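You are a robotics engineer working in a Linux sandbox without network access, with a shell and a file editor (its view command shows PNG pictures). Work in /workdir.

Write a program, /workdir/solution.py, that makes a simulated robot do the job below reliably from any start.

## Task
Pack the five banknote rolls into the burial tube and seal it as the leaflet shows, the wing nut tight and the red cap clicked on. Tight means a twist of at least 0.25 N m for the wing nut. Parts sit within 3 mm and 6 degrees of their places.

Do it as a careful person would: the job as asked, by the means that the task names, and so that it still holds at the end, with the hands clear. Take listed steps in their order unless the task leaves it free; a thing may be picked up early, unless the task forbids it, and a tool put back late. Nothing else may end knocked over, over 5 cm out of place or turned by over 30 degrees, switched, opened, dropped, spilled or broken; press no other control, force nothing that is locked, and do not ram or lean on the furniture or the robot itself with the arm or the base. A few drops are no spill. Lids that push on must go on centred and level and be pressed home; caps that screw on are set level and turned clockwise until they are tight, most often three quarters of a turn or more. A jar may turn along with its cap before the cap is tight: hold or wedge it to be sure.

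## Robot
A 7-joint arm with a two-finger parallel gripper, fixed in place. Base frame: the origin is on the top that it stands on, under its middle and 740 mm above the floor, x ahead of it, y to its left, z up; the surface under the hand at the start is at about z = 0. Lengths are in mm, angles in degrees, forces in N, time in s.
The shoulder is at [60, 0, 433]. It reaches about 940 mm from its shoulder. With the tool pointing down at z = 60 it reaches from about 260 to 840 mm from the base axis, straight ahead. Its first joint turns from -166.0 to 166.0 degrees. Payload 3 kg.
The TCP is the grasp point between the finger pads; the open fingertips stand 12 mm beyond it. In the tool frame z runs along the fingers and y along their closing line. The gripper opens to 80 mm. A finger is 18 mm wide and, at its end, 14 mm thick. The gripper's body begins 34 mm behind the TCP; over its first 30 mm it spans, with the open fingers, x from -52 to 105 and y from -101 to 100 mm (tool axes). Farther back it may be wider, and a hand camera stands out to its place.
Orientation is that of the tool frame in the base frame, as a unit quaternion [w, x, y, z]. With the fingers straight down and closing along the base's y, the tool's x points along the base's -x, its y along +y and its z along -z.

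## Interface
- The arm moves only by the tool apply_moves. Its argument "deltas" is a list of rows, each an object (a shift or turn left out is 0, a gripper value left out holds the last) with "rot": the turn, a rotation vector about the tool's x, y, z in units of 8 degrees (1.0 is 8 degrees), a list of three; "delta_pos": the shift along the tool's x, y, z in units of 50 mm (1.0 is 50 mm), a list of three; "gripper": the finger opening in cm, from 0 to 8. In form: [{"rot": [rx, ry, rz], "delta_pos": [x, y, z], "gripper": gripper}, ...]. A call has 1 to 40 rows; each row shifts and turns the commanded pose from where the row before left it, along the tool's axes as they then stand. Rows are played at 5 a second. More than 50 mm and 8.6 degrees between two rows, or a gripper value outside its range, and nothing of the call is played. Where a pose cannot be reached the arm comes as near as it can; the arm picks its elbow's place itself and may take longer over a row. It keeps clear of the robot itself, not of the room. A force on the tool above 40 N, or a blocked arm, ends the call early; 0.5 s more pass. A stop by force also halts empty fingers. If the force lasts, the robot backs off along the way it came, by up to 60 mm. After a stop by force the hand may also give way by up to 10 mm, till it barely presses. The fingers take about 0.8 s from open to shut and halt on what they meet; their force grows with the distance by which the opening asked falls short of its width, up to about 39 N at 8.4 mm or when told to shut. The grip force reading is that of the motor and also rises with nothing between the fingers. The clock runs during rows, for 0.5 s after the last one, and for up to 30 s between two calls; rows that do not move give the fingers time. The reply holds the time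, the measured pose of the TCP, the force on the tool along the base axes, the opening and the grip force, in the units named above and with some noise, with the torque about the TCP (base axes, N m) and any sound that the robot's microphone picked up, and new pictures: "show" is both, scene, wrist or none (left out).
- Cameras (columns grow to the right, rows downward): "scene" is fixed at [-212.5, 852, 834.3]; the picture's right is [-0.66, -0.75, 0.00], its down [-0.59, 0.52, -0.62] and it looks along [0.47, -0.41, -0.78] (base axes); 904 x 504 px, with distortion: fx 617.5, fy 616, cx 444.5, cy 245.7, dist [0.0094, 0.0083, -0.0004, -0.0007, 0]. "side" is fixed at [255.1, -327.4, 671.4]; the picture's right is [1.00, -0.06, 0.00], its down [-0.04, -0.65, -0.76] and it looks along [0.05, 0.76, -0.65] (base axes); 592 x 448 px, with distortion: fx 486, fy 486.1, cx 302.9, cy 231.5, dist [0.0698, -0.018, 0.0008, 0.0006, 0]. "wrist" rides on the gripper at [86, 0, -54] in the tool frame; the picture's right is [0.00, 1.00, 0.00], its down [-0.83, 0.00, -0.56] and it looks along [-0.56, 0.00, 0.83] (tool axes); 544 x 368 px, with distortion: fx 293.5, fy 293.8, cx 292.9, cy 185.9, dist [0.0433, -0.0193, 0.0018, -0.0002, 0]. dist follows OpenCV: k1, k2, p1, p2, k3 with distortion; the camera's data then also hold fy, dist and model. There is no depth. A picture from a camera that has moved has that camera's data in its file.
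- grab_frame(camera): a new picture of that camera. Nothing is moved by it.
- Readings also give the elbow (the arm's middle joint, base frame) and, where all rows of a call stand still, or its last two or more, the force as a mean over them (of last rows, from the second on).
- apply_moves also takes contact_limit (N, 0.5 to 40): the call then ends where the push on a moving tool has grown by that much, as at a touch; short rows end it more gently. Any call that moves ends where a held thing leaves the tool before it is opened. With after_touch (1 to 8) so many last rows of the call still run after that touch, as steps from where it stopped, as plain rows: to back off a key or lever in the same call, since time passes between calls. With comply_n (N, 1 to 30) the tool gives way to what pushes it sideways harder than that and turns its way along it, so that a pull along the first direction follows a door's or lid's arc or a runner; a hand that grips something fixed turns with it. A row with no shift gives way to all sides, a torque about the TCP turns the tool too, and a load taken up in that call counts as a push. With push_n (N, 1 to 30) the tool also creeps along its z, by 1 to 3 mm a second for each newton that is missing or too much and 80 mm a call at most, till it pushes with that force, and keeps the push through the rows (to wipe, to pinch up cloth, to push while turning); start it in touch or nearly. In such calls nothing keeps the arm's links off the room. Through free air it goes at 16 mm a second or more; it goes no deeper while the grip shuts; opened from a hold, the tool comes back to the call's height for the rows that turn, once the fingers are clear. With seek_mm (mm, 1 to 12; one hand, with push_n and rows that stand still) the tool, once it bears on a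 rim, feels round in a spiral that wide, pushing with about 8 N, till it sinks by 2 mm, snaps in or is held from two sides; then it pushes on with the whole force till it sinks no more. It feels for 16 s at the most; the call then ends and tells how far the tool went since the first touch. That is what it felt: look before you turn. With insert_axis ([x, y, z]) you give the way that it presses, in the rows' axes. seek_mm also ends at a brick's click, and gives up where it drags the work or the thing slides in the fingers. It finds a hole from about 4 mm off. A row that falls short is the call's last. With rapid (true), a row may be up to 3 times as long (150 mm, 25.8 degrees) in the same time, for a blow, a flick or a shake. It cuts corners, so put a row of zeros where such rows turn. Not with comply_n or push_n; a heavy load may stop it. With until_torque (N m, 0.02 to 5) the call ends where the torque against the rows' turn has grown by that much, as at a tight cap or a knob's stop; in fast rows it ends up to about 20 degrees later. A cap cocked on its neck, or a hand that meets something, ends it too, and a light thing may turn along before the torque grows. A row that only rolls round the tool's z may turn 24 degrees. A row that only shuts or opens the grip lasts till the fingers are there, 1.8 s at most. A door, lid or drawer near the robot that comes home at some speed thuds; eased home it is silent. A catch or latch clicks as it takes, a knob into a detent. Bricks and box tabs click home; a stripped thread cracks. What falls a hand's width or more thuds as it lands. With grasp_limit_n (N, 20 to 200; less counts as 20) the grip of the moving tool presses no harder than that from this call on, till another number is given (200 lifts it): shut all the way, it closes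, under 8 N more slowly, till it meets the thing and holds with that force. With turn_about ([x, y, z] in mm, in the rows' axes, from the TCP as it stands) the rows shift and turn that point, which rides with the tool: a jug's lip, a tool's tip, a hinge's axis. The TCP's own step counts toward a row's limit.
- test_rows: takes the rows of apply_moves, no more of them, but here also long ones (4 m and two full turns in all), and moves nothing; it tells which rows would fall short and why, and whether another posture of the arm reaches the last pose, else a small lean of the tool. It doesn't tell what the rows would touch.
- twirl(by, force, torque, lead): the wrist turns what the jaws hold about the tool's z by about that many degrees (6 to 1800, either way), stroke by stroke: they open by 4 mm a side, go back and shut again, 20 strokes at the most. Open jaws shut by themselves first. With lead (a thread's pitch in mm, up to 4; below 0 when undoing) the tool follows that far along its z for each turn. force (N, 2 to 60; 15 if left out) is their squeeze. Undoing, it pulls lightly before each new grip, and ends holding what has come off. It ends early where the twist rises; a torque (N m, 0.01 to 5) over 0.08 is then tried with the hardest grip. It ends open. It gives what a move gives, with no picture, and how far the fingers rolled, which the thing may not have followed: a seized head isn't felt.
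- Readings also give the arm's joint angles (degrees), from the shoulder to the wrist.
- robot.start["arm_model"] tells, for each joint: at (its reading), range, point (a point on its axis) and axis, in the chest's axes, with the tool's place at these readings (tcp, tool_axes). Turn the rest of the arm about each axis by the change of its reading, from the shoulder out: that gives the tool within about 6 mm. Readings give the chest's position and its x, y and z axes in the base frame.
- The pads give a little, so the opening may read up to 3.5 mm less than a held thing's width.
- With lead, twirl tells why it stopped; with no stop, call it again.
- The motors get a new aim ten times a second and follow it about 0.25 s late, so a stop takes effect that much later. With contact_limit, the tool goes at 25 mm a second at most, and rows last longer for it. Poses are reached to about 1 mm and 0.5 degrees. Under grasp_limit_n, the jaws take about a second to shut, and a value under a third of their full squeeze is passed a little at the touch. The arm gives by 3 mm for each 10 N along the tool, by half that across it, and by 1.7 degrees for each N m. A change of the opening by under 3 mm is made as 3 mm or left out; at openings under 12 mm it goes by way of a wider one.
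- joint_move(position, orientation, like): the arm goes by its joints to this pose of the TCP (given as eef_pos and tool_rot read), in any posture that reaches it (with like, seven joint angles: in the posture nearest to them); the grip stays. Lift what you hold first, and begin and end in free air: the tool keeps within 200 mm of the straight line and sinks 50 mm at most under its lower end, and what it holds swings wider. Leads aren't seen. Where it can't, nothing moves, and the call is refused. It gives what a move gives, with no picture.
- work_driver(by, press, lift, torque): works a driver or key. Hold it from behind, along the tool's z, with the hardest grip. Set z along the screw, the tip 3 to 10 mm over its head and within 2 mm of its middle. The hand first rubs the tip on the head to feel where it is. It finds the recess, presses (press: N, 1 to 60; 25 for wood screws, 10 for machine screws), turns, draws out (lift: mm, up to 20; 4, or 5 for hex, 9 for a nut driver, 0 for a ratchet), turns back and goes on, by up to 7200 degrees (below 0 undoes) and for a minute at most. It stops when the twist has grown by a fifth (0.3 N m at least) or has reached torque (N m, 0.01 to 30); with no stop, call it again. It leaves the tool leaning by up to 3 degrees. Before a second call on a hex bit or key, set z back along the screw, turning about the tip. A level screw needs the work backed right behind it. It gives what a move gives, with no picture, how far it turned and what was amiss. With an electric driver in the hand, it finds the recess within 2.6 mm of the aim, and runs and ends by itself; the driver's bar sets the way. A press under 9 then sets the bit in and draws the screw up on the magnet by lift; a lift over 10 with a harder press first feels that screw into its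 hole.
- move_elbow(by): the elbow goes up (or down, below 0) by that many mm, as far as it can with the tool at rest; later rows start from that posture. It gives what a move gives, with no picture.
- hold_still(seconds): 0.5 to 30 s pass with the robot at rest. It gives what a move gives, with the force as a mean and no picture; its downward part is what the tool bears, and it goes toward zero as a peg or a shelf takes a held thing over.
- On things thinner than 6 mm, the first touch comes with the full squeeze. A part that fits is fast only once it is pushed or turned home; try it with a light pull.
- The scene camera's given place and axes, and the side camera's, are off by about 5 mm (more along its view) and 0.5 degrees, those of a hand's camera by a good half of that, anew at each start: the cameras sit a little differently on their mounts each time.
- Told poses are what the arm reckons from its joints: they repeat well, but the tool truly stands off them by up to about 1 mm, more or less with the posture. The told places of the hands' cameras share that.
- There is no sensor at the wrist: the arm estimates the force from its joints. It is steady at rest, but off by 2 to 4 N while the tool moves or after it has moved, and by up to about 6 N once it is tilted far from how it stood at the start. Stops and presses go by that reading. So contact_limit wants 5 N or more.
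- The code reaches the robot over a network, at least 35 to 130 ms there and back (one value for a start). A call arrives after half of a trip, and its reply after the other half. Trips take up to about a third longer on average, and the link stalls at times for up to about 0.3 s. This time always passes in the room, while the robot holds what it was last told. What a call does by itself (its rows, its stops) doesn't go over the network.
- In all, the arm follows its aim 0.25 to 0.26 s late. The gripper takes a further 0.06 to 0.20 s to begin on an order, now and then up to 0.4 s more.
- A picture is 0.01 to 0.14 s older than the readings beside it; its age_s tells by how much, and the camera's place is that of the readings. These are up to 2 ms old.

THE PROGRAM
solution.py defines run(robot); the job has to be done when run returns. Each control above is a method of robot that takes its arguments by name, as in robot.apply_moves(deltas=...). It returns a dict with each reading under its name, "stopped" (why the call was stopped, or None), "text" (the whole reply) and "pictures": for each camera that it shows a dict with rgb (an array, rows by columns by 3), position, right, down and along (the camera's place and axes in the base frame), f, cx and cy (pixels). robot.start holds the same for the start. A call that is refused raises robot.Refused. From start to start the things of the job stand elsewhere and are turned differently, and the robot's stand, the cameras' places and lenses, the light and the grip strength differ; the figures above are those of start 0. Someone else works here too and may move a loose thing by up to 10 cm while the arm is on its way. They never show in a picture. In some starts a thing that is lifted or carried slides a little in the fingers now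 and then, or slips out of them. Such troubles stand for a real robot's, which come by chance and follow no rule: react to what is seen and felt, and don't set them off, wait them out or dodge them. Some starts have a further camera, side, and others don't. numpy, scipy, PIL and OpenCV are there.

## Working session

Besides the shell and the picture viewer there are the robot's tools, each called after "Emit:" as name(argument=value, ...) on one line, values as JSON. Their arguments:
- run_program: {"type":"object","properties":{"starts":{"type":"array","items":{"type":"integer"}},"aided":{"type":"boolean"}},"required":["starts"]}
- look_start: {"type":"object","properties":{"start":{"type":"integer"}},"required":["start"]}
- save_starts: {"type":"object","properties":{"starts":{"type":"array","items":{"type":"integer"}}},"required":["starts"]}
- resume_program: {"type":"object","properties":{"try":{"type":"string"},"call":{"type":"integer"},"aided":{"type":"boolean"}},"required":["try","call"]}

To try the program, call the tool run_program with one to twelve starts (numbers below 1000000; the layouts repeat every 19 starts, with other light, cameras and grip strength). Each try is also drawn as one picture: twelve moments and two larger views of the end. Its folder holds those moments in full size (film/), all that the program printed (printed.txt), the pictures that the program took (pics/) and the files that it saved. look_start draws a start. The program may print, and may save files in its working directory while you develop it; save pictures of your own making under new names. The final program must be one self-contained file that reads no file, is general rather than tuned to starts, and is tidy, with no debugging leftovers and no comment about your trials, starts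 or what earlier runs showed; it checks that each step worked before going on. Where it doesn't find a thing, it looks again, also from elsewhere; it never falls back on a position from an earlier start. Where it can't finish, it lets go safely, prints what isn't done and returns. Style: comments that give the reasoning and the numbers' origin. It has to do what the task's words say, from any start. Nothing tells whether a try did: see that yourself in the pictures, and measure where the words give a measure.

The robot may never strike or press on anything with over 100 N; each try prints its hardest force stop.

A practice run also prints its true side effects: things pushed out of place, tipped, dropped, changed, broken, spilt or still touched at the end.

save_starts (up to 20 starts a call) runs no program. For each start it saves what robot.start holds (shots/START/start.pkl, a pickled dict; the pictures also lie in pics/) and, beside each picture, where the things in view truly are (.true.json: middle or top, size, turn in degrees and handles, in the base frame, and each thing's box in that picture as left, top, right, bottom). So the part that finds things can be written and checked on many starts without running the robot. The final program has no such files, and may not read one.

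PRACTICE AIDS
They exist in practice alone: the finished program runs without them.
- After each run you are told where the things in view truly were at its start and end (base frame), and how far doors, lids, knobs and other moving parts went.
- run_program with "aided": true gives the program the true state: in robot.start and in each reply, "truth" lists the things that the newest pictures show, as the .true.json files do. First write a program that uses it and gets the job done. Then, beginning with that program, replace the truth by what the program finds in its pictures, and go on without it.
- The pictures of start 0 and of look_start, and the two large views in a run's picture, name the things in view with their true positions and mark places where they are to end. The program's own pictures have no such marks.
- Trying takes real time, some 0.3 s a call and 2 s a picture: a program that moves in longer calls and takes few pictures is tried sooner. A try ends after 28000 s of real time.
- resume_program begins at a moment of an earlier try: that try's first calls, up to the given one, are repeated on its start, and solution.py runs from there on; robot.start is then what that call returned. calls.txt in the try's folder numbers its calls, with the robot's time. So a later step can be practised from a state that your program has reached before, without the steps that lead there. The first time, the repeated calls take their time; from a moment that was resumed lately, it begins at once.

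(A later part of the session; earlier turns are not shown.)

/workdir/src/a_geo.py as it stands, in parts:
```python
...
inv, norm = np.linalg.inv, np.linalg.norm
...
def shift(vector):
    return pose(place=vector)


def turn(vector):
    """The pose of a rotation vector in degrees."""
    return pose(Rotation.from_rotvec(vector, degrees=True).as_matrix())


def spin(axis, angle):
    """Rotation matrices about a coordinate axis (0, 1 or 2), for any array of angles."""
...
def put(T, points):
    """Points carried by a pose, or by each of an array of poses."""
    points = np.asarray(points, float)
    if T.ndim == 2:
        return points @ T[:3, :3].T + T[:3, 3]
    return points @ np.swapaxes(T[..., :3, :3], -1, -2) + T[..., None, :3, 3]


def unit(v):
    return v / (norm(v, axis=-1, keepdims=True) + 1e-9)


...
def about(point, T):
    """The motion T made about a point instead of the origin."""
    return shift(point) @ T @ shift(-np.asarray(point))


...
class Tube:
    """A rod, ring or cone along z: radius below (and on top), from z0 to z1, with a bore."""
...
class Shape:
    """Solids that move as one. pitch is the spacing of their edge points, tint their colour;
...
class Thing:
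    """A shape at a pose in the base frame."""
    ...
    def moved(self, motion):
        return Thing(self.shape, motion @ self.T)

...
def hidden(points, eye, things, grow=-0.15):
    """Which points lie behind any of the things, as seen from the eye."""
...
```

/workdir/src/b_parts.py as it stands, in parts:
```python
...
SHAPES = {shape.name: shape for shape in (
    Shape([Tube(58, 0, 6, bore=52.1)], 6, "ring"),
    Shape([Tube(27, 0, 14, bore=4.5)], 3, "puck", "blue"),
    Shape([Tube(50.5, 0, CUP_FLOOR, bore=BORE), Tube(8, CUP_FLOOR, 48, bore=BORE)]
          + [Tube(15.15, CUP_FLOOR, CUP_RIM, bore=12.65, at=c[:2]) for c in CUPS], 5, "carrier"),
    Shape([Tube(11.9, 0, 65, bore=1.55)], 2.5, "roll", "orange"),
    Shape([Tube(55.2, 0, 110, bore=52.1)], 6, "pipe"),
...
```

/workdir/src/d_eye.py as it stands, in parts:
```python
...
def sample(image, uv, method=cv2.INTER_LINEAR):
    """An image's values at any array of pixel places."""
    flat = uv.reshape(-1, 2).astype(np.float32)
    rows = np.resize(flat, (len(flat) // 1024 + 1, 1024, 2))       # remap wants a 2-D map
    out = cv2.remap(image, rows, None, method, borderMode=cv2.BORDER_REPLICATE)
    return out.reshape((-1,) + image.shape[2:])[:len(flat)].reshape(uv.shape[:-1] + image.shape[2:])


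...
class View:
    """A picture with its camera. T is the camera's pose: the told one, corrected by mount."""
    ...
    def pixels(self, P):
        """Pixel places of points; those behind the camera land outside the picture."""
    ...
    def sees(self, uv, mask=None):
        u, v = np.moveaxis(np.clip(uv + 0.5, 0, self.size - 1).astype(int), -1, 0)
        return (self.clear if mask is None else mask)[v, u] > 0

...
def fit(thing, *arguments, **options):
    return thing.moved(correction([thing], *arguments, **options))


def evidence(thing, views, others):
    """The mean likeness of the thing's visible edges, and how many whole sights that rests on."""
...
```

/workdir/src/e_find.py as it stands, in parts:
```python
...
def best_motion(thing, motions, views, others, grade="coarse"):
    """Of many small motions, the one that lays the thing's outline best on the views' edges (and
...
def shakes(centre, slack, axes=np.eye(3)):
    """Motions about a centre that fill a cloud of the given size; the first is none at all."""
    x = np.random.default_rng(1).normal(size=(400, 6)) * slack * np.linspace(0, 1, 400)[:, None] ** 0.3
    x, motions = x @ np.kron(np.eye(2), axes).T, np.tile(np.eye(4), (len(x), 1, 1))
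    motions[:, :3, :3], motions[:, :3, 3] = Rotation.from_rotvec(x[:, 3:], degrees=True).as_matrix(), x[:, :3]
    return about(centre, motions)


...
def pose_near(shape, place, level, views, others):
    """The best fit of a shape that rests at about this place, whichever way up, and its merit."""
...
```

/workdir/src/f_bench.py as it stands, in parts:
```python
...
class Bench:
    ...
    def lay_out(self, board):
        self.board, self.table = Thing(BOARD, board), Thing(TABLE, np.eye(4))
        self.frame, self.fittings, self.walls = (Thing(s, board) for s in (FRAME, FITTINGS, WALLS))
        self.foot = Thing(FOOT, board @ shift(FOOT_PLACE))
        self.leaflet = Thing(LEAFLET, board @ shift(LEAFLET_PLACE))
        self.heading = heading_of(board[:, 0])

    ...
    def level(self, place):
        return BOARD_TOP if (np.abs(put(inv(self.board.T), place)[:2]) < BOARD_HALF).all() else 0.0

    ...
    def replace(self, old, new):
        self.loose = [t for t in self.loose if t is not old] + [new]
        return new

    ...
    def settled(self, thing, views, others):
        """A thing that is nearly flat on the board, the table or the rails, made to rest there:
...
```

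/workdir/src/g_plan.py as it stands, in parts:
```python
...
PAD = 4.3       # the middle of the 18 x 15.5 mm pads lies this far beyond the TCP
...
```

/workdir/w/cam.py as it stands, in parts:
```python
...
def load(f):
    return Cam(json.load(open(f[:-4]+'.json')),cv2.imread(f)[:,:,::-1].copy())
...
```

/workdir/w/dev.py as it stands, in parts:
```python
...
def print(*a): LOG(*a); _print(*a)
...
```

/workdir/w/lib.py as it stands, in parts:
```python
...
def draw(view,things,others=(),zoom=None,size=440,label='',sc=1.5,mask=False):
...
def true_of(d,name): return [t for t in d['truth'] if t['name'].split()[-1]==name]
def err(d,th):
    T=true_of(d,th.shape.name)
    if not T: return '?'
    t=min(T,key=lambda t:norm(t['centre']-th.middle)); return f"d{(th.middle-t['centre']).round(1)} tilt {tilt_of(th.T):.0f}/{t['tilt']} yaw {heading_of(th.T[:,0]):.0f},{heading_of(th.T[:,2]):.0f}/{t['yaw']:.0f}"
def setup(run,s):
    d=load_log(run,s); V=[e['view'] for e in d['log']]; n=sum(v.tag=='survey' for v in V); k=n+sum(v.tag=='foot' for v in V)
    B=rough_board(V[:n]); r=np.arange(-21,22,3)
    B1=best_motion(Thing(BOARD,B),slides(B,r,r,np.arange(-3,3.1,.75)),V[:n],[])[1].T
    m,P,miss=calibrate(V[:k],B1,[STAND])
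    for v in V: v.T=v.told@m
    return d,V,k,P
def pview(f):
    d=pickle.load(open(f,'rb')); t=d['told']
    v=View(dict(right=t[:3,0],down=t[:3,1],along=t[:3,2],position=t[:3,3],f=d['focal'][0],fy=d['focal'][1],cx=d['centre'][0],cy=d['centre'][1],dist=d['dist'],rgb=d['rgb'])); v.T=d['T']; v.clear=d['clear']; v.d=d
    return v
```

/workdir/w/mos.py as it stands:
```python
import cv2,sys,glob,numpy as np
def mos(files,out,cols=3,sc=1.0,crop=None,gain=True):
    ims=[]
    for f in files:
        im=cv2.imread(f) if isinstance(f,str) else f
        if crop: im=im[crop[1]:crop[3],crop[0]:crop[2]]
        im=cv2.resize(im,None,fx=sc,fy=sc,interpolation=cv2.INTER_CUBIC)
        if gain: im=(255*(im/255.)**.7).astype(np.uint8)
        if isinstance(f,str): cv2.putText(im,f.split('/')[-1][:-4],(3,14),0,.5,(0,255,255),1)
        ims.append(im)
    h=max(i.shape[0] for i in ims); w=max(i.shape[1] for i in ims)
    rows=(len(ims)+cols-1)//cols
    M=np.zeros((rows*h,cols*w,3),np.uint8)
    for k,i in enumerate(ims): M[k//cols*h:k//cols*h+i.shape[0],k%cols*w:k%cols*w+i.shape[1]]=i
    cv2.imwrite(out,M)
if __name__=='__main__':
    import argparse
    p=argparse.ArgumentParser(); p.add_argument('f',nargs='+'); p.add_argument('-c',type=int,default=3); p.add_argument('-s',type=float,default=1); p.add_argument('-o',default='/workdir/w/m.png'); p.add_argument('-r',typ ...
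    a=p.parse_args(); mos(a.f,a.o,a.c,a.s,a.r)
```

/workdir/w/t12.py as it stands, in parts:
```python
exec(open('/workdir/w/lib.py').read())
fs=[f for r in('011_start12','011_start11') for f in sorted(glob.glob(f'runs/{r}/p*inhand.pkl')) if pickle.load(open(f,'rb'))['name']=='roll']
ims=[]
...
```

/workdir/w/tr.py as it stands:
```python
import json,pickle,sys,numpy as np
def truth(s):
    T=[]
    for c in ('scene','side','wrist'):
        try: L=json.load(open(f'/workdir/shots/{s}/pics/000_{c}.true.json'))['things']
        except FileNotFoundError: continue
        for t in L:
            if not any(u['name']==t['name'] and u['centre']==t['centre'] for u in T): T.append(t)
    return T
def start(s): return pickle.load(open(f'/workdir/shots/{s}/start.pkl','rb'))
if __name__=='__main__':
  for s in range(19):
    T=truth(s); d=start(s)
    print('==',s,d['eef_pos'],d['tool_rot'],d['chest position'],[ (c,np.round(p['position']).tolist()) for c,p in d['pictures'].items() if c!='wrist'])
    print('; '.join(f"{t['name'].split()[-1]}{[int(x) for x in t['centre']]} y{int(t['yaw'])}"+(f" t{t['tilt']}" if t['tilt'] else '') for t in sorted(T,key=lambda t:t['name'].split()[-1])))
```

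View /workdir/w/m.png

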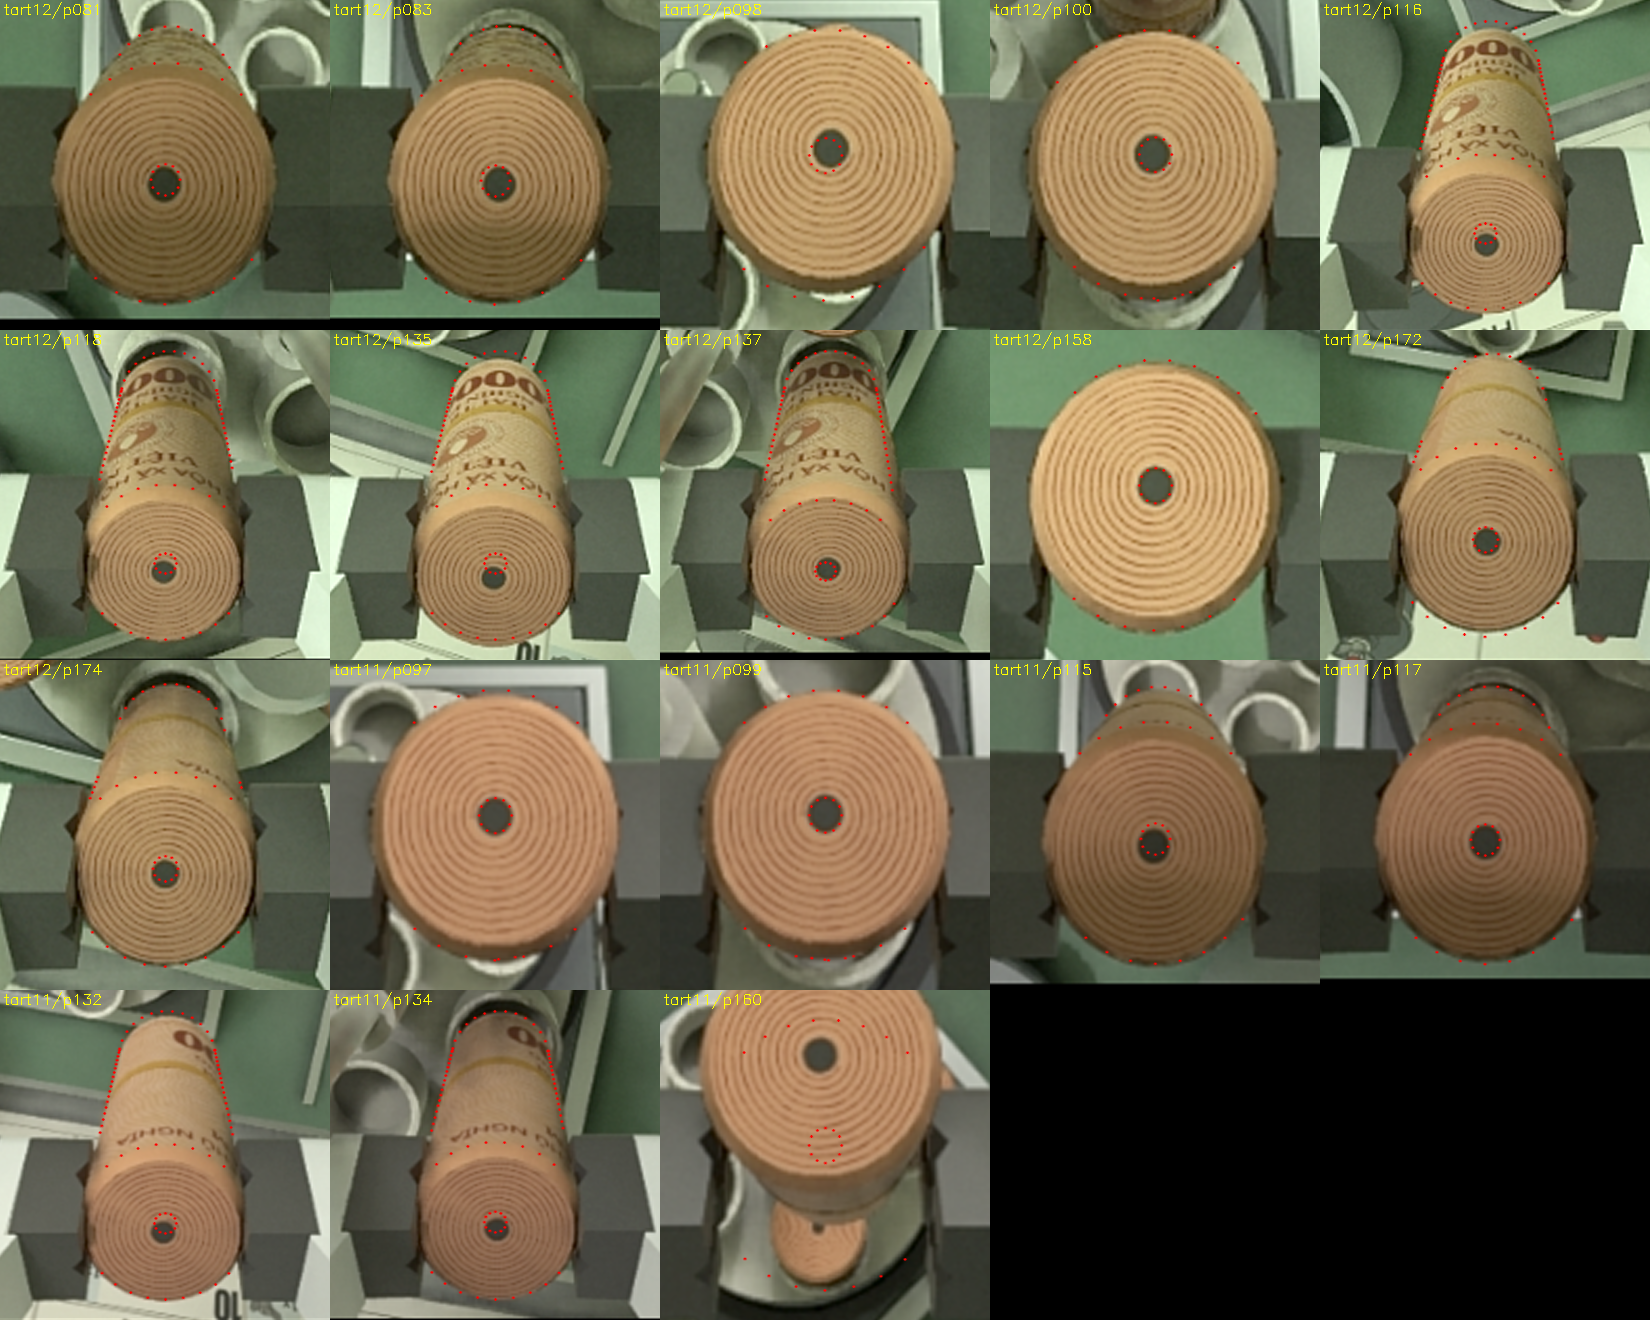

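```bash
cd /workdir; grep -v "^eef\|^tool\|^force\|^mean\|^torque\|^width\|^grasp\|^joint\|^elbow\|^chest\|^stopped\|^the tool" runs/011_start11/log.txt | sed -n '/== carrier/,$p' | cut -c1-190; ls runs/011_start11 | tr '\n' ' ' | cut -c1-300
```

```text
== carrier at call 87
#87 181s plan roll p[353.7   2.  259.8] w80.1 g0.1 F[-2.1  1.9  0.5] lean=62 take=19.19 leave=33.55
#89 192s relocated roll d[-0.1  0.6  0. ] r[ 0.  0. -0.] E[ 0.7  0.4 -0.4] t0/0 merit=0.6 sights=1.0
#91 194s relocated roll d[ 0.1 -0.   0. ] r[-0.  0.  0.] E[ 0.8  0.4 -0.4] t0/0 merit=0.58 sights=1.0
#94 199s gripped p[410.2 350.3  62.4] w22.8 g27.3 F[-1.9  0.4  0.1] off[0.  0.2 0.3] 
#97 205s in hand roll d[ 0.   0.4 -0.7] r[ 0.4  0.  -0. ] E[ 1.   1.1 -0.2] t1/0 merits=[58. 53. 52.]
#97 205s stack None d[ 0.3  1.2 -0.1] r[ 0.  -0.   0.1] 
#97 205s cups carrier d[ 0.2  1.2 -0.1] r[ 0.  -0.   0.2] E[ 1.2  0.4 -0.1] t0/0 
#99 208s in hand roll d[ 0.1 -0.  -0.3] r[-0.  -0.2 -0. ] E[ 0.5  1.6 -0.3] t0/0 merits=[54. 49. 49.]
#99 208s stack None d[-0.1  1.2 -0.4] r[0.3 0.  0.1] 
#99 208s cups carrier d[-0.   1.4 -0.5] r[0.3 0.  0.1] E[ 1.   0.5 -0.6] t0/0 
   #101 STOP apply_moves: stopped in row 7: the force on the tool changed by as much as was asked; the commanded pose now lies on the row's line, as far along as the tool got
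#101 211s lowered p[321.6  26.3 104.1] w22.8 g27.3 F[ 0.4 -0.3  1.2] off[ 0.2 -0.2 -0.4] lift=0.0
#104 215s stack None d[ 0.3  0.9 -0.1] r[0.  0.  0.1] 
#104 215s placed roll d[ 0.3  0.6 -0.1] r[0.1 0.  0.1] E[ 0.8  1.4 -0.7] t0/0 merit=0.51 sights=1.0 free=0.6 dz=-11.08 tilt=4.77
== roll at call 104
#104 215s plan roll p[321.6  25.2 260.9] w79.4 g0.1 F[ 0.5  0.1 -0.8] lean=44 take=15.04 leave=52.35
#106 223s relocated roll d[-0.5  0.5  0. ] r[-0. -0. -0.] E[ 0.2  0.3 -0.4] t0/0 merit=0.62 sights=1.0
#108 225s relocated roll d[0.3 0.1 0. ] r[-0. -0. -0.] E[ 0.5  0.4 -0.4] t0/0 merit=0.56 sights=1.0
#111 229s gripped p[327.5 330.4  63.3] w23.1 g26.7 F[-0.8  0.4 -0.1] off[ 0.2 -0.2  0.1] 
#115 236s in hand roll d[ 0.  -0.5 -0.4] r[-0.1 -0.3 -0. ] E[ 0.4 -1.   0. ] t1/1 merits=[44. 43. 43.]
#115 236s stack None d[-0.6 -0.7 -0.1] r[0.1 0.1 0.1] 
#115 236s cups carrier d[-0.7 -0.8 -0.2] r[0.1 0.1 0.4] E[ 0.3 -1.7 -0.3] t0/0 
#117 239s in hand roll d[ 0.  -0.1 -0.3] r[-0.2 -0.1 -0. ] E[-0.2 -1.  -0.8] t0/0 merits=[50. 48. 48.]
#117 239s stack None d[-0.6 -0.4 -0.4] r[0.1 0.1 0.1] 
#117 239s cups carrier d[-0.5 -0.5 -0.7] r[0.1 0.2 0.3] E[ 0.4 -1.3 -0.7] t0/0 
   #119 STOP apply_moves: stopped in row 8: the force on the tool changed by as much as was asked; the commanded pose now lies on the row's line, as far along as the tool got
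#119 242s lowered p[321.2 -26.1 105.1] w23.1 g27.3 F[-1.3  1.9  4.8] off[-0.1  0.6  0.1] lift=0.0
#122 247s stack None d[-0.9 -0.6 -0.2] r[0.2 0.  0. ] 
#122 247s placed roll d[-1.   0.  -0.3] r[0.1 0.  0. ] E[-0.4 -0.5 -1. ] t0/0 merit=0.54 sights=0.79 free=0.56 dz=-5.77 tilt=4.47
== roll at call 122
#122 247s plan roll p[321.7 -26.3 261.8] w79.8 g0.1 F[0.8 1.4 2.2] lean=24 take=20.02 leave=12.01
#124 258s relocated roll d[-0.5  0.5  0. ] r[-0.  0. -0.] E[ 0.   0.7 -0.4] t0/0 merit=0.55 sights=1.0
#126 260s relocated roll d[-0.  -0.1  0. ] r[-0.  0.  0.] E[ 0.   0.5 -0.4] t0/0 merit=0.58 sights=1.0
#129 264s gripped p[279.5 342.9  68.6] w23.1 g26.6 F[-0.4  0.3 -2. ] off[ 0.1 -0.5 -0.4] 
#132 269s in hand roll d[ 0.8  0.1 -0.3] r[ 0.5 -0.7  0. ] E[ 0.8 -0.7 -0.5] t1/1 merits=[48. 43. 46.]
#132 269s stack None d[0.2 0.  0.2] r[0.1 0.  0.1] 
#132 269s cups carrier d[0.2 0.  0.2] r[0.1 0.1 0.2] E[ 1.2 -0.9  0.2] t0/0 
#134 272s in hand roll d[-1.4  0.2  4.3] r[ 0.4 -0.7 -0. ] E[-0.5  0.5  4. ] t1/1 merits=[45. 41. 45.]
#134 272s stack None d[ 0.4  0.8 -0.1] r[0.1 0.1 0. ] 
#134 272s cups carrier d[ 0.4  0.7 -0.1] r[0.1 0.1 0.1] E[ 1.4 -0.1 -0.1] t0/0 
   #136 STOP apply_moves: stopped in row 8: the force on the tool changed by as much as was asked; the commanded pose now lies on the row's line, as far along as the tool got
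#136 275s lowered p[366.4  33.7 110.8] w23.1 g26.5 F[ 0.8  1.6 -0.6] off[ 0.4 -0.2  3.9] lift=0.0
#137 292s felt p[365.4  35.6 109.8] w23.1 g26.6 F[-1.6 -2.4  8.9] off[-0.6  1.7  2.9] text=clock: 292.4
   #138 STOP apply_moves: stopped in row 3: the force on the tool changed by as much as was asked; the commanded pose now lies on the row's line, as far along as the tool got
#138 294s lowered p[365.8  35.2 110.1] w23.1 g26.8 F[-0.7  0.1  2.6] off[ 0.4 -0.4  3.2] lift=0.0
#139 311s felt p[365.9  31.1 109.6] w23.1 g26.5 F[0.6 2.4 5.8] off[ 0.5 -4.5  2.7] text=clock: 310.6
   #140 STOP apply_moves: stopped in row 3: the force on the tool changed by as much as was asked; the commanded pose now lies on the row's line, as far along as the tool got
#140 312s lowered p[365.3  31.5 109.8] w23.1 g26.9 F[1.  1.2 1.1] off[-0.6  0.4  2.9] lift=0.0
TROUBLE the roll does not go down to its place
#145 318s examined p[378.2  40.3 166.9] w32.9 g0.0 F[-0.2 -0.3  0.4] merit=0
#147 321s examined roll d[-0.3  1.2 -0. ] r[ 0.   0.1 -0.3] E[ 0.5  0.9 -0.1] t90/90 merit=0.65
#149 324s examined roll d[-0.5  1.3  8.1] r[ 0.   0.2 -0.2] E[0.2 1.1 7.9] t90/90 merit=0.64
#149 324s plan roll p[227.6 406.7 149.8] w32.9 g0.1 F[ 2.6 -2.4 -0.8] lean=62 take=55.11 leave=36.64
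#151 331s relocated roll d[-0.4  1.2  0. ] r[-0.  -0.   0.1] E[-0.1  2.3  7.9] t90/90 merit=0.31 sights=1.0
#153 333s relocated roll d[0.4 0.2 0. ] r[-0.  -0.  -0.3] E[0.3 2.5 7.9] t90/90 merit=0.13 sights=1.0
#156 338s gripped p[243.3 376.1  26.1] w22.4 g26.9 F[0.1 0.8 1.2] off[-0.1  0.1  0.4] 
#160 346s in hand roll d[-1.7 -4.1  6.1] r[ 3.  -4.5  0. ] E[4.9 2.4 3.4] t6/179 merits=[11.  8. 38.]
#160 346s stack None d[ 0.1  0.2 -0.6] r[ 0.1 -0.   0.1] 
#160 346s cups carrier d[-0.8  0.1 -0.6] r[ 0.1 -0.  -2. ] E[ 2.2  0.2 -0.6] t0/0 
TROUBLE the hand did not arrive (None)
#165 354s examined roll d[-121.   -26.5   -0.1] r[  0.6  -0.2 -47.9] E[24.8  6.  20.6] t0/90 merit=0.32
#169 362s examined roll d[-147.1  -32.5  -19.5] r[-20.8 -85.5  45.8] E[-1.4  0.   1.2] t85/90 merit=0.59
TROUBLE the hand finds no way to take the roll
calls.txt film film.png log.txt p018_relocated.pkl p020_relocated.pkl p026_inhand.pkl p026_stack.pkl p028_inhand.pkl p028_stack.pkl p033_placed.pkl p033_stack.pkl p037_relocated.pkl p039_relocated.pkl p048_examined.pkl p050_examined.pkl p053_relocated.pkl p055_relocated.pkl p062_inhand.pkl p062_stac
```

```bash
cd /workdir; export OMP_NUM_THREADS=1 OPENBLAS_NUM_THREADS=1; cat > w/t13.py <<'E'
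exec(open('/workdir/w/lib.py').read())
ims=[];S=[]
for run,s in((7,1),(7,3),(7,4),(7,6),(7,16),(7,17),(6,5),(6,7)):
    d,V,k,P=setup(run,s); print(run,s,[v.tag for v in V[k:]])
    S.append((s,d['truth'],[dict(rgb=v.rgb.astype(np.uint8),T=v.T,told=v.told,focal=v.focal,centre=v.centre,dist=v.dist,clear=v.clear,tag=v.tag) for v in V],k,P))
    t=true_of(d,'cap')[0]; c=np.array(t['centre'])
    for v in sorted([v for v in V if v.sees(v.pixels(c))],key=lambda v:norm(v.eye-c))[:4]:
        u=v.pixels(c); sc=norm(v.eye-c)/293*7; im=cv2.warpAffine(v.rgb[:,:,::-1].astype(np.uint8),np.array([[sc,0,110-sc*u[0]],[0,sc,110-sc*u[1]]]),(220,220),flags=cv2.INTER_CUBIC)
        r=unit(v.eye-c); a=spin(2,t['yaw'])@Y
        cv2.putText(im,f"{s} d{norm(v.eye-c):.0f} a{r@a:.2f}",(3,14),0,.45,(255,255,0),1); ims.append(im)
pickle.dump(S,open('w/sets.pkl','wb'))
mos(ims,'w/m.png',8,1)
E
python3 w/t13.py
```

```text
7 1 ['orange banknote roll', 'orange banknote roll', 'sealing washer', 'sealing washer', 'wing nut', 'wing nut', 'rod cap', 'rod cap', 'orange banknote roll']
7 3 ['orange banknote roll', 'sealing washer', 'sealing washer', 'wing nut', 'wing nut', 'rod cap', 'rod cap']
7 4 ['orange banknote roll', 'orange banknote roll', 'sealing washer', 'sealing washer', 'wing nut', 'wing nut', 'rod cap', 'rod cap']
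7 6 ['sealing washer', 'sealing washer', 'wing nut', 'wing nut', 'rod cap', 'rod cap']
7 16 ['orange banknote roll', 'orange banknote roll', 'orange banknote roll', 'sealing washer', 'sealing washer', 'wing nut', 'wing nut', 'rod cap', 'rod cap']
7 17 ['orange banknote roll', 'orange banknote roll', 'sealing washer', 'sealing washer', 'wing nut', 'wing nut', 'rod cap', 'rod cap']
6 5 ['orange banknote roll', 'orange banknote roll']
6 7 ['orange banknote roll', 'orange banknote roll', 'sealing washer', 'sealing washer', 'wing nut', 'wing nut', 'rod cap', 'rod cap']
```

View /workdir/w/m.png

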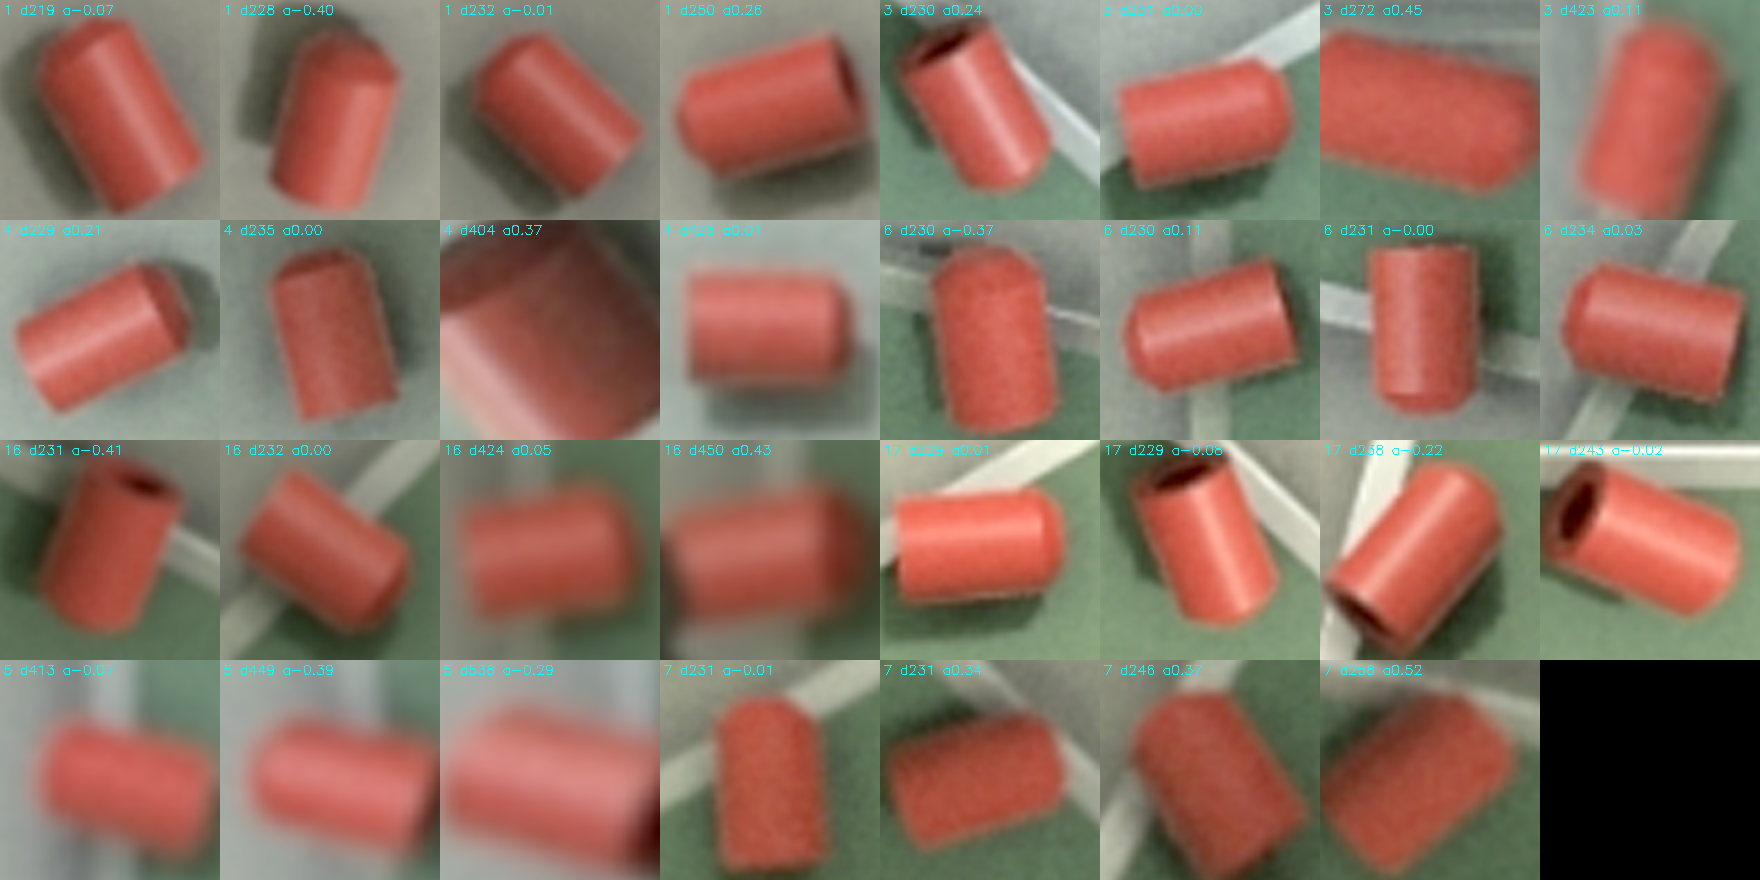

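```bash
cd /workdir; export OMP_NUM_THREADS=1 OPENBLAS_NUM_THREADS=1; python3 - <<'E'
import re
s=open('src/b_parts.py').read()
s=s.replace('''    Shape([Tube(11.9, 0, 65, bore=1.55)], 2.5, "roll", "orange"),''','''    Shape([Tube(10.7, 0, 2, top=12), Tube(12, 2, 63), Tube(12, 63, 65, top=10.7), Tube(1.55, -0.1, 65.1)],
          2.5, "roll", "orange"),''')
open('src/b_parts.py','w').write(s)
E
cat >> w/lib.py <<'E'
def mkview(d):
    t=d['told']; v=View(dict(right=t[:3,0],down=t[:3,1],along=t[:3,2],position=t[:3,3],f=d['focal'][0],fy=d['focal'][1],cx=d['centre'][0],cy=d['centre'][1],dist=d['dist'],rgb=d['rgb'])); v.T=d['T']; v.clear=d['clear']; v.d=d; v.tag=d.get('tag'); return v
def sets():
    for s,T,V,k,P in pickle.load(open('/workdir/w/sets.pkl','rb')):
        class R: start=tr.start(s)
        b=Bench(R); b.lay_out(P); yield s,dict(truth=T),[mkview(v) for v in V],k,b
E
cat > w/t14.py <<'E'
exec(open('/workdir/w/lib.py').read())
ims=[]
for s,d,V,k,b in sets():
    for t in true_of(d,'roll'):
        if t['tilt']<45: continue
        c=np.array(t['centre']); W=sorted([v for v in V if v.sees(v.pixels(c))],key=lambda v:norm(v.eye-c))[:2]
        m,th=pose_near(SHAPES['roll'],c*[1,1,0],0,W,[]); v=W[0]
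        e=put(inv(th.T),v.eye); a=np.arctan2(e[1],e[0])+np.radians(np.linspace(-60,60,40)); z=np.arange(0,65.1,.5)
        P=np.stack(np.broadcast_arrays(12*np.cos(a)[:,None],12*np.sin(a)[:,None],z[None]),-1)
        I=sample(v.rgb,v.pixels(put(th.T,P))); L=np.log(I+4); y=np.median(L[...,1]-L[...,2],axis=0); y-=np.median(y)
        im=cv2.resize(I[:,:,::-1].astype(np.uint8),(393,100),interpolation=cv2.INTER_CUBIC); g=np.full((60,393,3),255,np.uint8)
        cv2.polylines(g,[np.c_[z*6,45-y*150].astype(np.int32)],False,(0,0,0)); cv2.putText(g,f"{s} d{norm(v.eye-c):.0f} peak {z[y.argmax()]} {y.max():.2f}",(3,14),0,.45,(255,0,0),1); ims.append(np.vstack([im,g]))
mos(ims,'w/m.png',4,1)
E
python3 w/t14.py
```

```text
(no output)
```

View /workdir/w/m.png

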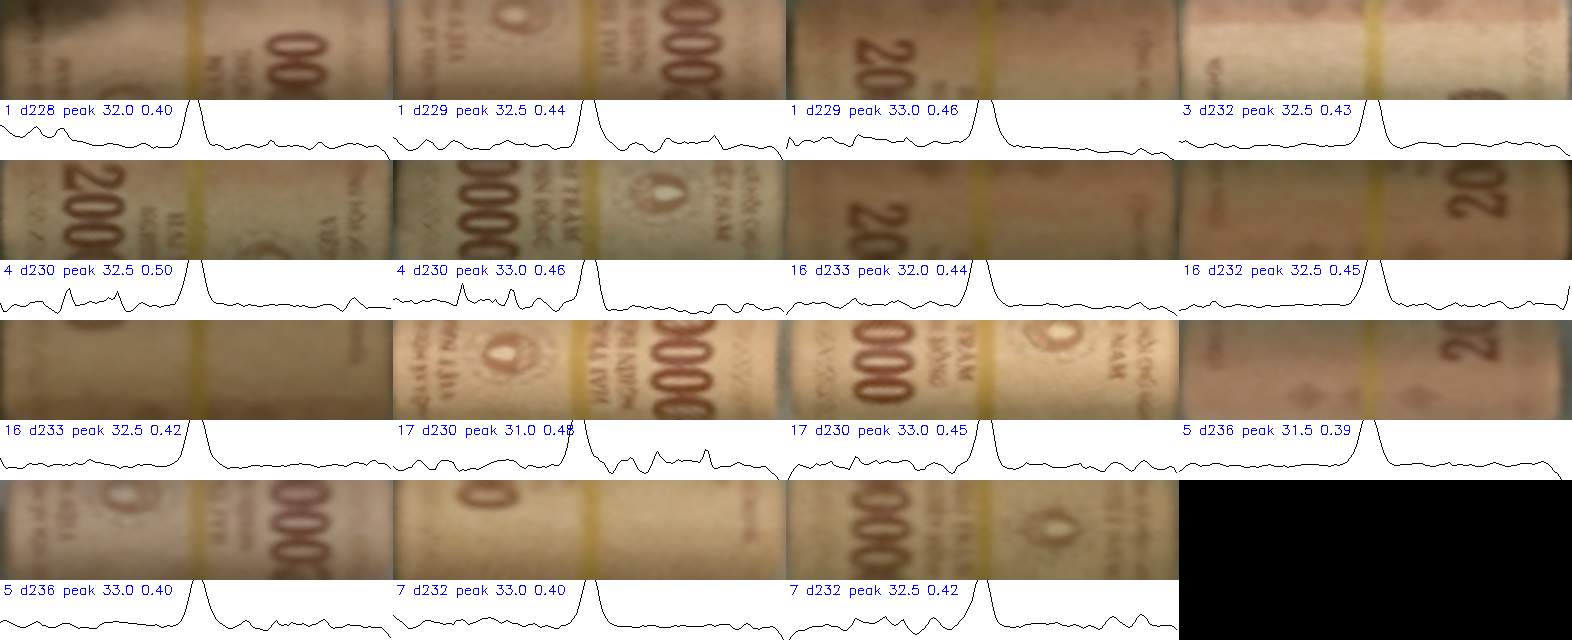

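```bash
cd /workdir; export OMP_NUM_THREADS=1 OPENBLAS_NUM_THREADS=1; grep -rh "refus" runs/*/log.txt runs/*/printed.txt | sort | uniq -c | head; cat >> src/e_find.py <<'E'


def flipped(thing):
    return Thing(thing.shape, thing.T @ about(thing.shape.middle, turn(X * 180)))


def underside_mark(thing, view, others):
    """How clearly a picture shows the mark of the underside where the thing's pose puts it: the
    cap's hole, which is under half as bright as its side, or the big dark figure that standing
    rolls have 11 to 21 mm above their foot."""
    eye = put(inv(thing.T), view.eye)
    toward = unit(eye * [1, 1, 0])
    if thing.name == "cap":
        facing, P = -unit(eye)[2], put(thing.T, np.outer([0, 1.5, 3, 7.4], toward) + np.outer([0, 0, 0, 10], Z))
        if facing < 0.25 or not view.sees(view.pixels(P)).all() or hidden(P, view.eye, others).any():
            return 0.0
        red = sample(view.rgb[..., 0], view.pixels(P))
        return facing * (0.45 - red[:3].min() / (red[3] + 1))
    P = put(thing.T, (spin(2, np.arange(-66, 67, 4)) @ toward * 12)[:, None] + np.outer(np.arange(5, 61), Z))
    uv = view.pixels(P)
    seen = (view.sees(uv) & ~hidden(P.reshape(-1, 3), view.eye, others).reshape(P.shape[:2])).all(1)
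    shade = np.log(sample(view.rgb[..., 1], uv) + 4)[seen]
    return np.clip(np.median(shade, axis=1, keepdims=True) - shade[:, 7:16] - 0.1, 0, 0.3).sum() / 100


def right_way_up(thing, views, others):
    """A cap or lying roll with its underside where the pictures show it, and how clear that is."""
    marks = [sum(underside_mark(t, view, others) for view in views) for t in (thing, flipped(thing))]
    return thing if marks[0] >= marks[1] else flipped(thing), abs(marks[0] - marks[1])
E
cat > w/t14.py <<'E'
exec(open('/workdir/w/lib.py').read())
ims=[]
for s,d,V,k,b in sets():
    for t in true_of(d,'roll')+true_of(d,'cap'):
        if t['tilt']<45: continue
        n=t['name'].split()[-1]; c=np.array(t['centre']); W=sorted([v for v in V if v.sees(v.pixels(c))],key=lambda v:norm(v.eye-c))[:2]
        m,th=pose_near(SHAPES[n],c*[1,1,0],b.level(c),W,[]); th=b.settled(th,W,[]); r,cl=right_way_up(th,W,[])
        print(s,n,round(m,2),'flip' if r is not th else '',np.array([[underside_mark(x,v,[]) for v in W] for x in(r,flipped(r))]).ravel(),err(d,r))
        im=draw(W[0],[r],zoom=r,size=190,label=f'{s} {cl:.2f}'); ims.append(im)
E
python3 w/t14.py
```

```text
      2 TROUBLE the arm refused a move (it found no way there; nothing moved)
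1 roll 0.42 flip [0.44 0.54 0.26 0.11] d[ 0.4  0.9 -0.1] tilt 90/90 yaw 40,-50/-140
1 roll 0.39 flip [0.66 0.71 0.02 0.04] d[ 0.1  0.3 -0.1] tilt 90/90 yaw 47,-43/-133
1 roll 0.45  [0.43 0.49 0.   0.  ] d[1.2 0.  3.9] tilt 90/90 yaw 49,139/-131
1 cap 0.5 flip [ 0.    0.    0.   -0.16] d[-0.6  1.9  1.8] tilt 81/90 yaw 3,-87/1
3 roll 0.4 flip [0.11 0.06 0.01 0.  ] d[-0.4  0.3 -0.1] tilt 90/90 yaw 90,-0/90
3 cap 0.44  [0.09 0.   0.   0.  ] d[ 1.   1.3 -0.6] tilt 90/90 yaw 72,162/170
4 roll 0.44  [0.6  0.68 0.01 0.02] d[ 0.5  0.3 -0.1] tilt 90/90 yaw -8,82/-8
4 roll 0.48  [0.75 0.74 0.03 0.03] d[ 0.4  0.4 -0.1] tilt 90/90 yaw 2,92/2
4 cap 0.52  [0. 0. 0. 0.] d[ 0.3 -2.6  0.4] tilt 90/90 yaw 179,-91/-1
6 cap 0.54 flip [ 0.    0.   -0.14  0.  ] d[-1.1  2.2  0.4] tilt 90/90 yaw 16,-74/17
16 roll 0.43  [0.38 0.34 0.   0.  ] d[ 0.3  0.7 -0.1] tilt 90/90 yaw -1,89/179
16 roll 0.48 flip [0.39 0.43 0.   0.  ] d[ 0.5  0.9 -0.1] tilt 90/90 yaw 178,88/178
16 roll 0.47  [0.11 0.01 0.   0.  ] d[ 0.6  1.1 -0.1] tilt 90/90 yaw -2,88/177
16 cap 0.6  [0. 0. 0. 0.] d[ 0.5  0.2 -0.5] tilt 90/90 yaw 11,101/26
17 roll 0.43 flip [0.64 0.69 0.09 0.02] d[0.7 0.  0.8] tilt 84/90 yaw 92,2/-88
17 roll 0.41  [0.58 0.52 0.02 0.  ] d[ 1.5  0.3 -0.1] tilt 90/90 yaw 43,133/43
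17 cap 0.53  [0.   0.11 0.   0.  ] d[ 1.  -0.7 -0.6] tilt 90/90 yaw 65,155/123
17 cap 0.53  [0.   0.11 0.   0.  ] d[ 1.  -0.7 -0.6] tilt 90/90 yaw 65,155/123
5 roll 0.47 flip [0.27 0.24 0.   0.  ] d[1.8 1.2 7.3] tilt 90/90 yaw 136,46/136
5 roll 0.46 flip [0.62 0.51 0.02 0.01] d[ 2.5  3.2 -0.1] tilt 90/90 yaw 49,-41/-131
5 cap 0.48 flip [ 0.    0.   -0.14  0.  ] d[3.4 0.6 0. ] tilt 78/90 yaw -67,-156/-154
7 roll 0.41  [0.25 0.   0.   0.  ] d[ 0.1  1.1 -0.1] tilt 90/90 yaw 90,180/-91
7 roll 0.45  [0.65 0.71 0.03 0.03] d[ 0.3  0.8 -0.1] tilt 90/90 yaw 0,90/0
7 cap 0.4 flip [ 0.    0.    0.   -0.17] d[1.5 2.4 1.7] tilt 78/90 yaw -22,-115/-101
```

```bash
cd /workdir; export OMP_NUM_THREADS=1 OPENBLAS_NUM_THREADS=1; cat > w/t15.py <<'E'
exec(open('/workdir/w/lib.py').read())
def study(thing,view,tool):
    axes=tool[:3,:3]
    slid = best_motion(thing, shakes(put(tool, Z * PAD), [4, 0.5, 4, 1.5, 6, 1.5], axes), [view], [])[1]
    fits = [fit(thing, [view], [], [0.8, 0.6, 0.8, 0.5, 0.7, 0.7], (3, 2, 1.5), axes)]
    fits += [fit(t, [view], [], [3, 1.5, 3, 2, 5, 2], (6, 4, 3, 2, 1.5), axes) for t in (thing, slid)]
    return fits,np.array([evidence(t, [view], [])[0] for t in fits])
for r,ns in(('011_start12',(26,45,63,81,98,116,135,158,172,189,206,229)),('011_start11',(26,62,80,97,115,132,160))):
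  for n in ns:
    v=pview(f'runs/{r}/p{n:03d}_inhand.pkl'); t=Thing(SHAPES[v.d['name']],v.d['thing']); T=v.d['tool']
    fits,m=study(t,v,T); o=f"{t.name} {(m*100).round()} "+' '.join(f"{norm(f.T[:3,3]-t.T[:3,3]):.1f}" for f in fits)+' | '; ref=fits[0]
    for dz,a in((3,0),(6,0),(0,5),(0,-10),(4,8)):
        t2=ref.moved(shift(Z*dz)@about(put(T,Z*PAD),turn(T[:3,1]*a))); f2,m2=study(t2,v,T); k=(m2*[1,.82,.82]).argmax(); e=f2[k].T[:3,3]-ref.T[:3,3]
        o+=f"k{k} {m2[k]*100:.0f} e{norm(e[:2]):.1f},{e[2]:.0f}; "
    print(o)
E
python3 w/t15.py
```

```text
ring [36. 45. 46.] 0.5 2.0 2.5 | k0 41 e0.6,3; k2 42 e0.3,2; k2 45 e0.3,2; k2 42 e0.3,2; k2 45 e0.5,3; 
puck [58. 60. 60.] 0.4 0.5 0.5 | k2 60 e0.1,-0; k2 60 e0.1,-0; k2 60 e0.1,-0; k0 49 e2.0,1; k1 59 e0.1,-0; 
carrier [56. 56. 56.] 1.0 1.0 1.0 | k0 56 e0.0,0; k2 56 e0.0,0; k2 56 e0.0,-0; k2 56 e0.0,-0; k2 56 e0.0,0; 
roll [42. 42. 42.] 1.1 1.4 1.3 | k2 42 e0.0,0; k2 42 e0.0,0; k2 44 e0.2,0; k2 43 e0.2,0; k2 42 e0.1,0; 
roll [55. 54. 46.] 0.6 0.6 6.8 | k0 41 e0.0,4; k0 38 e0.0,5; k1 53 e1.0,0; k2 54 e0.1,-0; k2 40 e2.2,4; 
roll [33. 51. 54.] 1.5 3.8 1.5 | k0 54 e0.5,2; k2 43 e2.0,4; k1 54 e0.5,2; k2 31 e6.9,2; k2 53 e0.6,2; 
roll [30. 31. 41.] 1.6 1.6 5.2 | k0 51 e0.6,2; k2 41 e2.4,3; k2 50 e0.6,2; k2 53 e0.6,2; k2 50 e0.6,2; 
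roll [61. 61. 45.] 1.1 2.5 8.6 | k0 60 e0.3,1; k1 62 e1.5,0; k1 61 e2.2,0; k2 61 e2.3,0; k2 62 e1.7,0; 
roll [48. 48. 47.] 0.9 0.9 0.9 | k2 48 e0.1,0; k2 48 e0.0,0; k2 48 e0.1,0; k2 48 e0.0,0; k2 46 e7.4,-3; 
pipe [41. 47. 48.] 1.1 1.2 1.3 | k0 41 e0.3,1; k2 45 e0.2,-0; k2 47 e0.2,-0; k2 29 e24.7,14; k2 44 e0.5,1; 
lid [35. 36. 36.] 0.7 0.9 0.9 | k0 34 e0.6,2; k2 36 e0.2,0; k2 33 e0.3,-1; k0 21 e5.5,1; k2 33 e0.6,-2; 
washer [57. 57. 57.] 0.2 0.2 0.3 | k2 57 e0.0,-0; k2 56 e0.8,-1; k2 57 e0.1,-0; k1 57 e0.1,-0; k2 57 e0.0,0; 
ring [43. 43. 48.] 0.9 1.0 1.4 | k0 40 e0.6,2; k2 42 e0.1,1; k2 43 e0.0,-0; k2 42 e0.0,-0; k2 42 e0.2,1; 
puck [53. 54. 54.] 0.2 0.3 0.3 | k2 54 e0.1,0; k2 55 e0.7,-0; k2 56 e0.1,-0; k0 50 e2.0,0; k1 54 e0.1,0; 
carrier [22. 38. 57.] 0.3 4.4 7.4 | k2 57 e2.0,-7; k2 57 e2.0,-7; k2 57 e2.0,-7; k2 57 e2.0,-7; k2 24 e2.5,2; 
roll [58. 58. 57.] 0.5 0.6 0.5 | k0 43 e0.1,4; k2 56 e1.1,0; k2 58 e0.0,0; k2 57 e0.5,0; k2 52 e2.7,0; 
roll [43. 52. 52.] 1.2 1.1 1.1 | k0 52 e0.1,2; k2 52 e0.1,2; k2 52 e0.1,2; k2 50 e2.6,1; k2 48 e5.5,1; 
roll [37. 55. 55.] 0.9 1.8 1.5 | k0 52 e0.4,1; k2 56 e0.3,1; k2 55 e0.3,1; k2 38 e12.0,-0; k2 54 e0.3,1; 
roll [14. 14. 44.] 0.6 6.0 6.1 | k2 50 e1.9,5; k2 42 e0.4,6; k2 45 e8.2,4; k2 38 e7.4,-1; k2 32 e7.4,9; 
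```

```bash
cd /workdir; export OMP_NUM_THREADS=1 OPENBLAS_NUM_THREADS=1; grep "in hand\|TROUBLE\|left the\|SOUND" runs/0{08,09,10,11}_start*/log.txt | grep -v roll | cut -c6-150 | awk -F'd\\[' '{print}' | grep "start11" | head -30; cat > w/t12.py <<'E'
exec(open('/workdir/w/lib.py').read())
ims=[]
for r,n in(('011_start12',81),('011_start12',116),('011_start12',172),('011_start12',158),('011_start11',132),('011_start11',115)):
    v=pview(f'runs/{r}/p{n:03d}_inhand.pkl'); t=Thing(SHAPES['roll'],v.d['thing']); ims.append(draw(v,[t],zoom=t,size=520,label=str(n)))
mos(ims,'w/m.png',3,1,gain=False)
E
python3 w/t12.py
```

```text
011_start11/log.txt:#26 66s in hand ring d[0.4 0.3 1.3] r[-0.8 -0.6 -0. ] E[0.8 0.1 0.4] t1/1 merits=[43. 39. 43.]
011_start11/log.txt:#28 68s in hand ring d[-0.1 -0.4 -0. ] r[-0.1  0.1 -0. ] E[ 1.2 -0.4  0. ] t0/0 merits=[51. 45. 45.]
011_start11/log.txt:TROUBLE the arm refused a move (it found no way there; nothing moved)
011_start11/log.txt:   #45 SOUND ['heard: thud']
011_start11/log.txt:#62 138s in hand puck d[-0.1 -0.2  0. ] r[ 0.1 -0.8  0. ] E[ 0.8 -0.6 -0.6] t1/0 merits=[53. 49. 49.]
011_start11/log.txt:#64 141s in hand puck d[0.4 0.  0. ] r[-0.  -0.4 -0. ] E[ 1.4 -0.2 -0.7] t1/1 merits=[54. 49. 49.]
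011_start11/log.txt:#80 166s in hand carrier d[ 1.4 -0.1 -7.1] r[ 0.4 -1.1  1.3] E[ 1.4 -0.2 -0.8] t1/1 merits=[22. 34. 52.]
011_start11/log.txt:#82 169s in hand carrier d[-0.6  0.2  0.1] r[ 0.1 -0.1 -0. ] E[ 1.1 -0.4 -0.7] t0/0 merits=[58. 52. 52.]
011_start11/log.txt:TROUBLE the hand did not arrive (None)grep: runs/008_start*/log.txt: No such file or directory
grep: runs/009_start*/log.txt: No such file or directory
```

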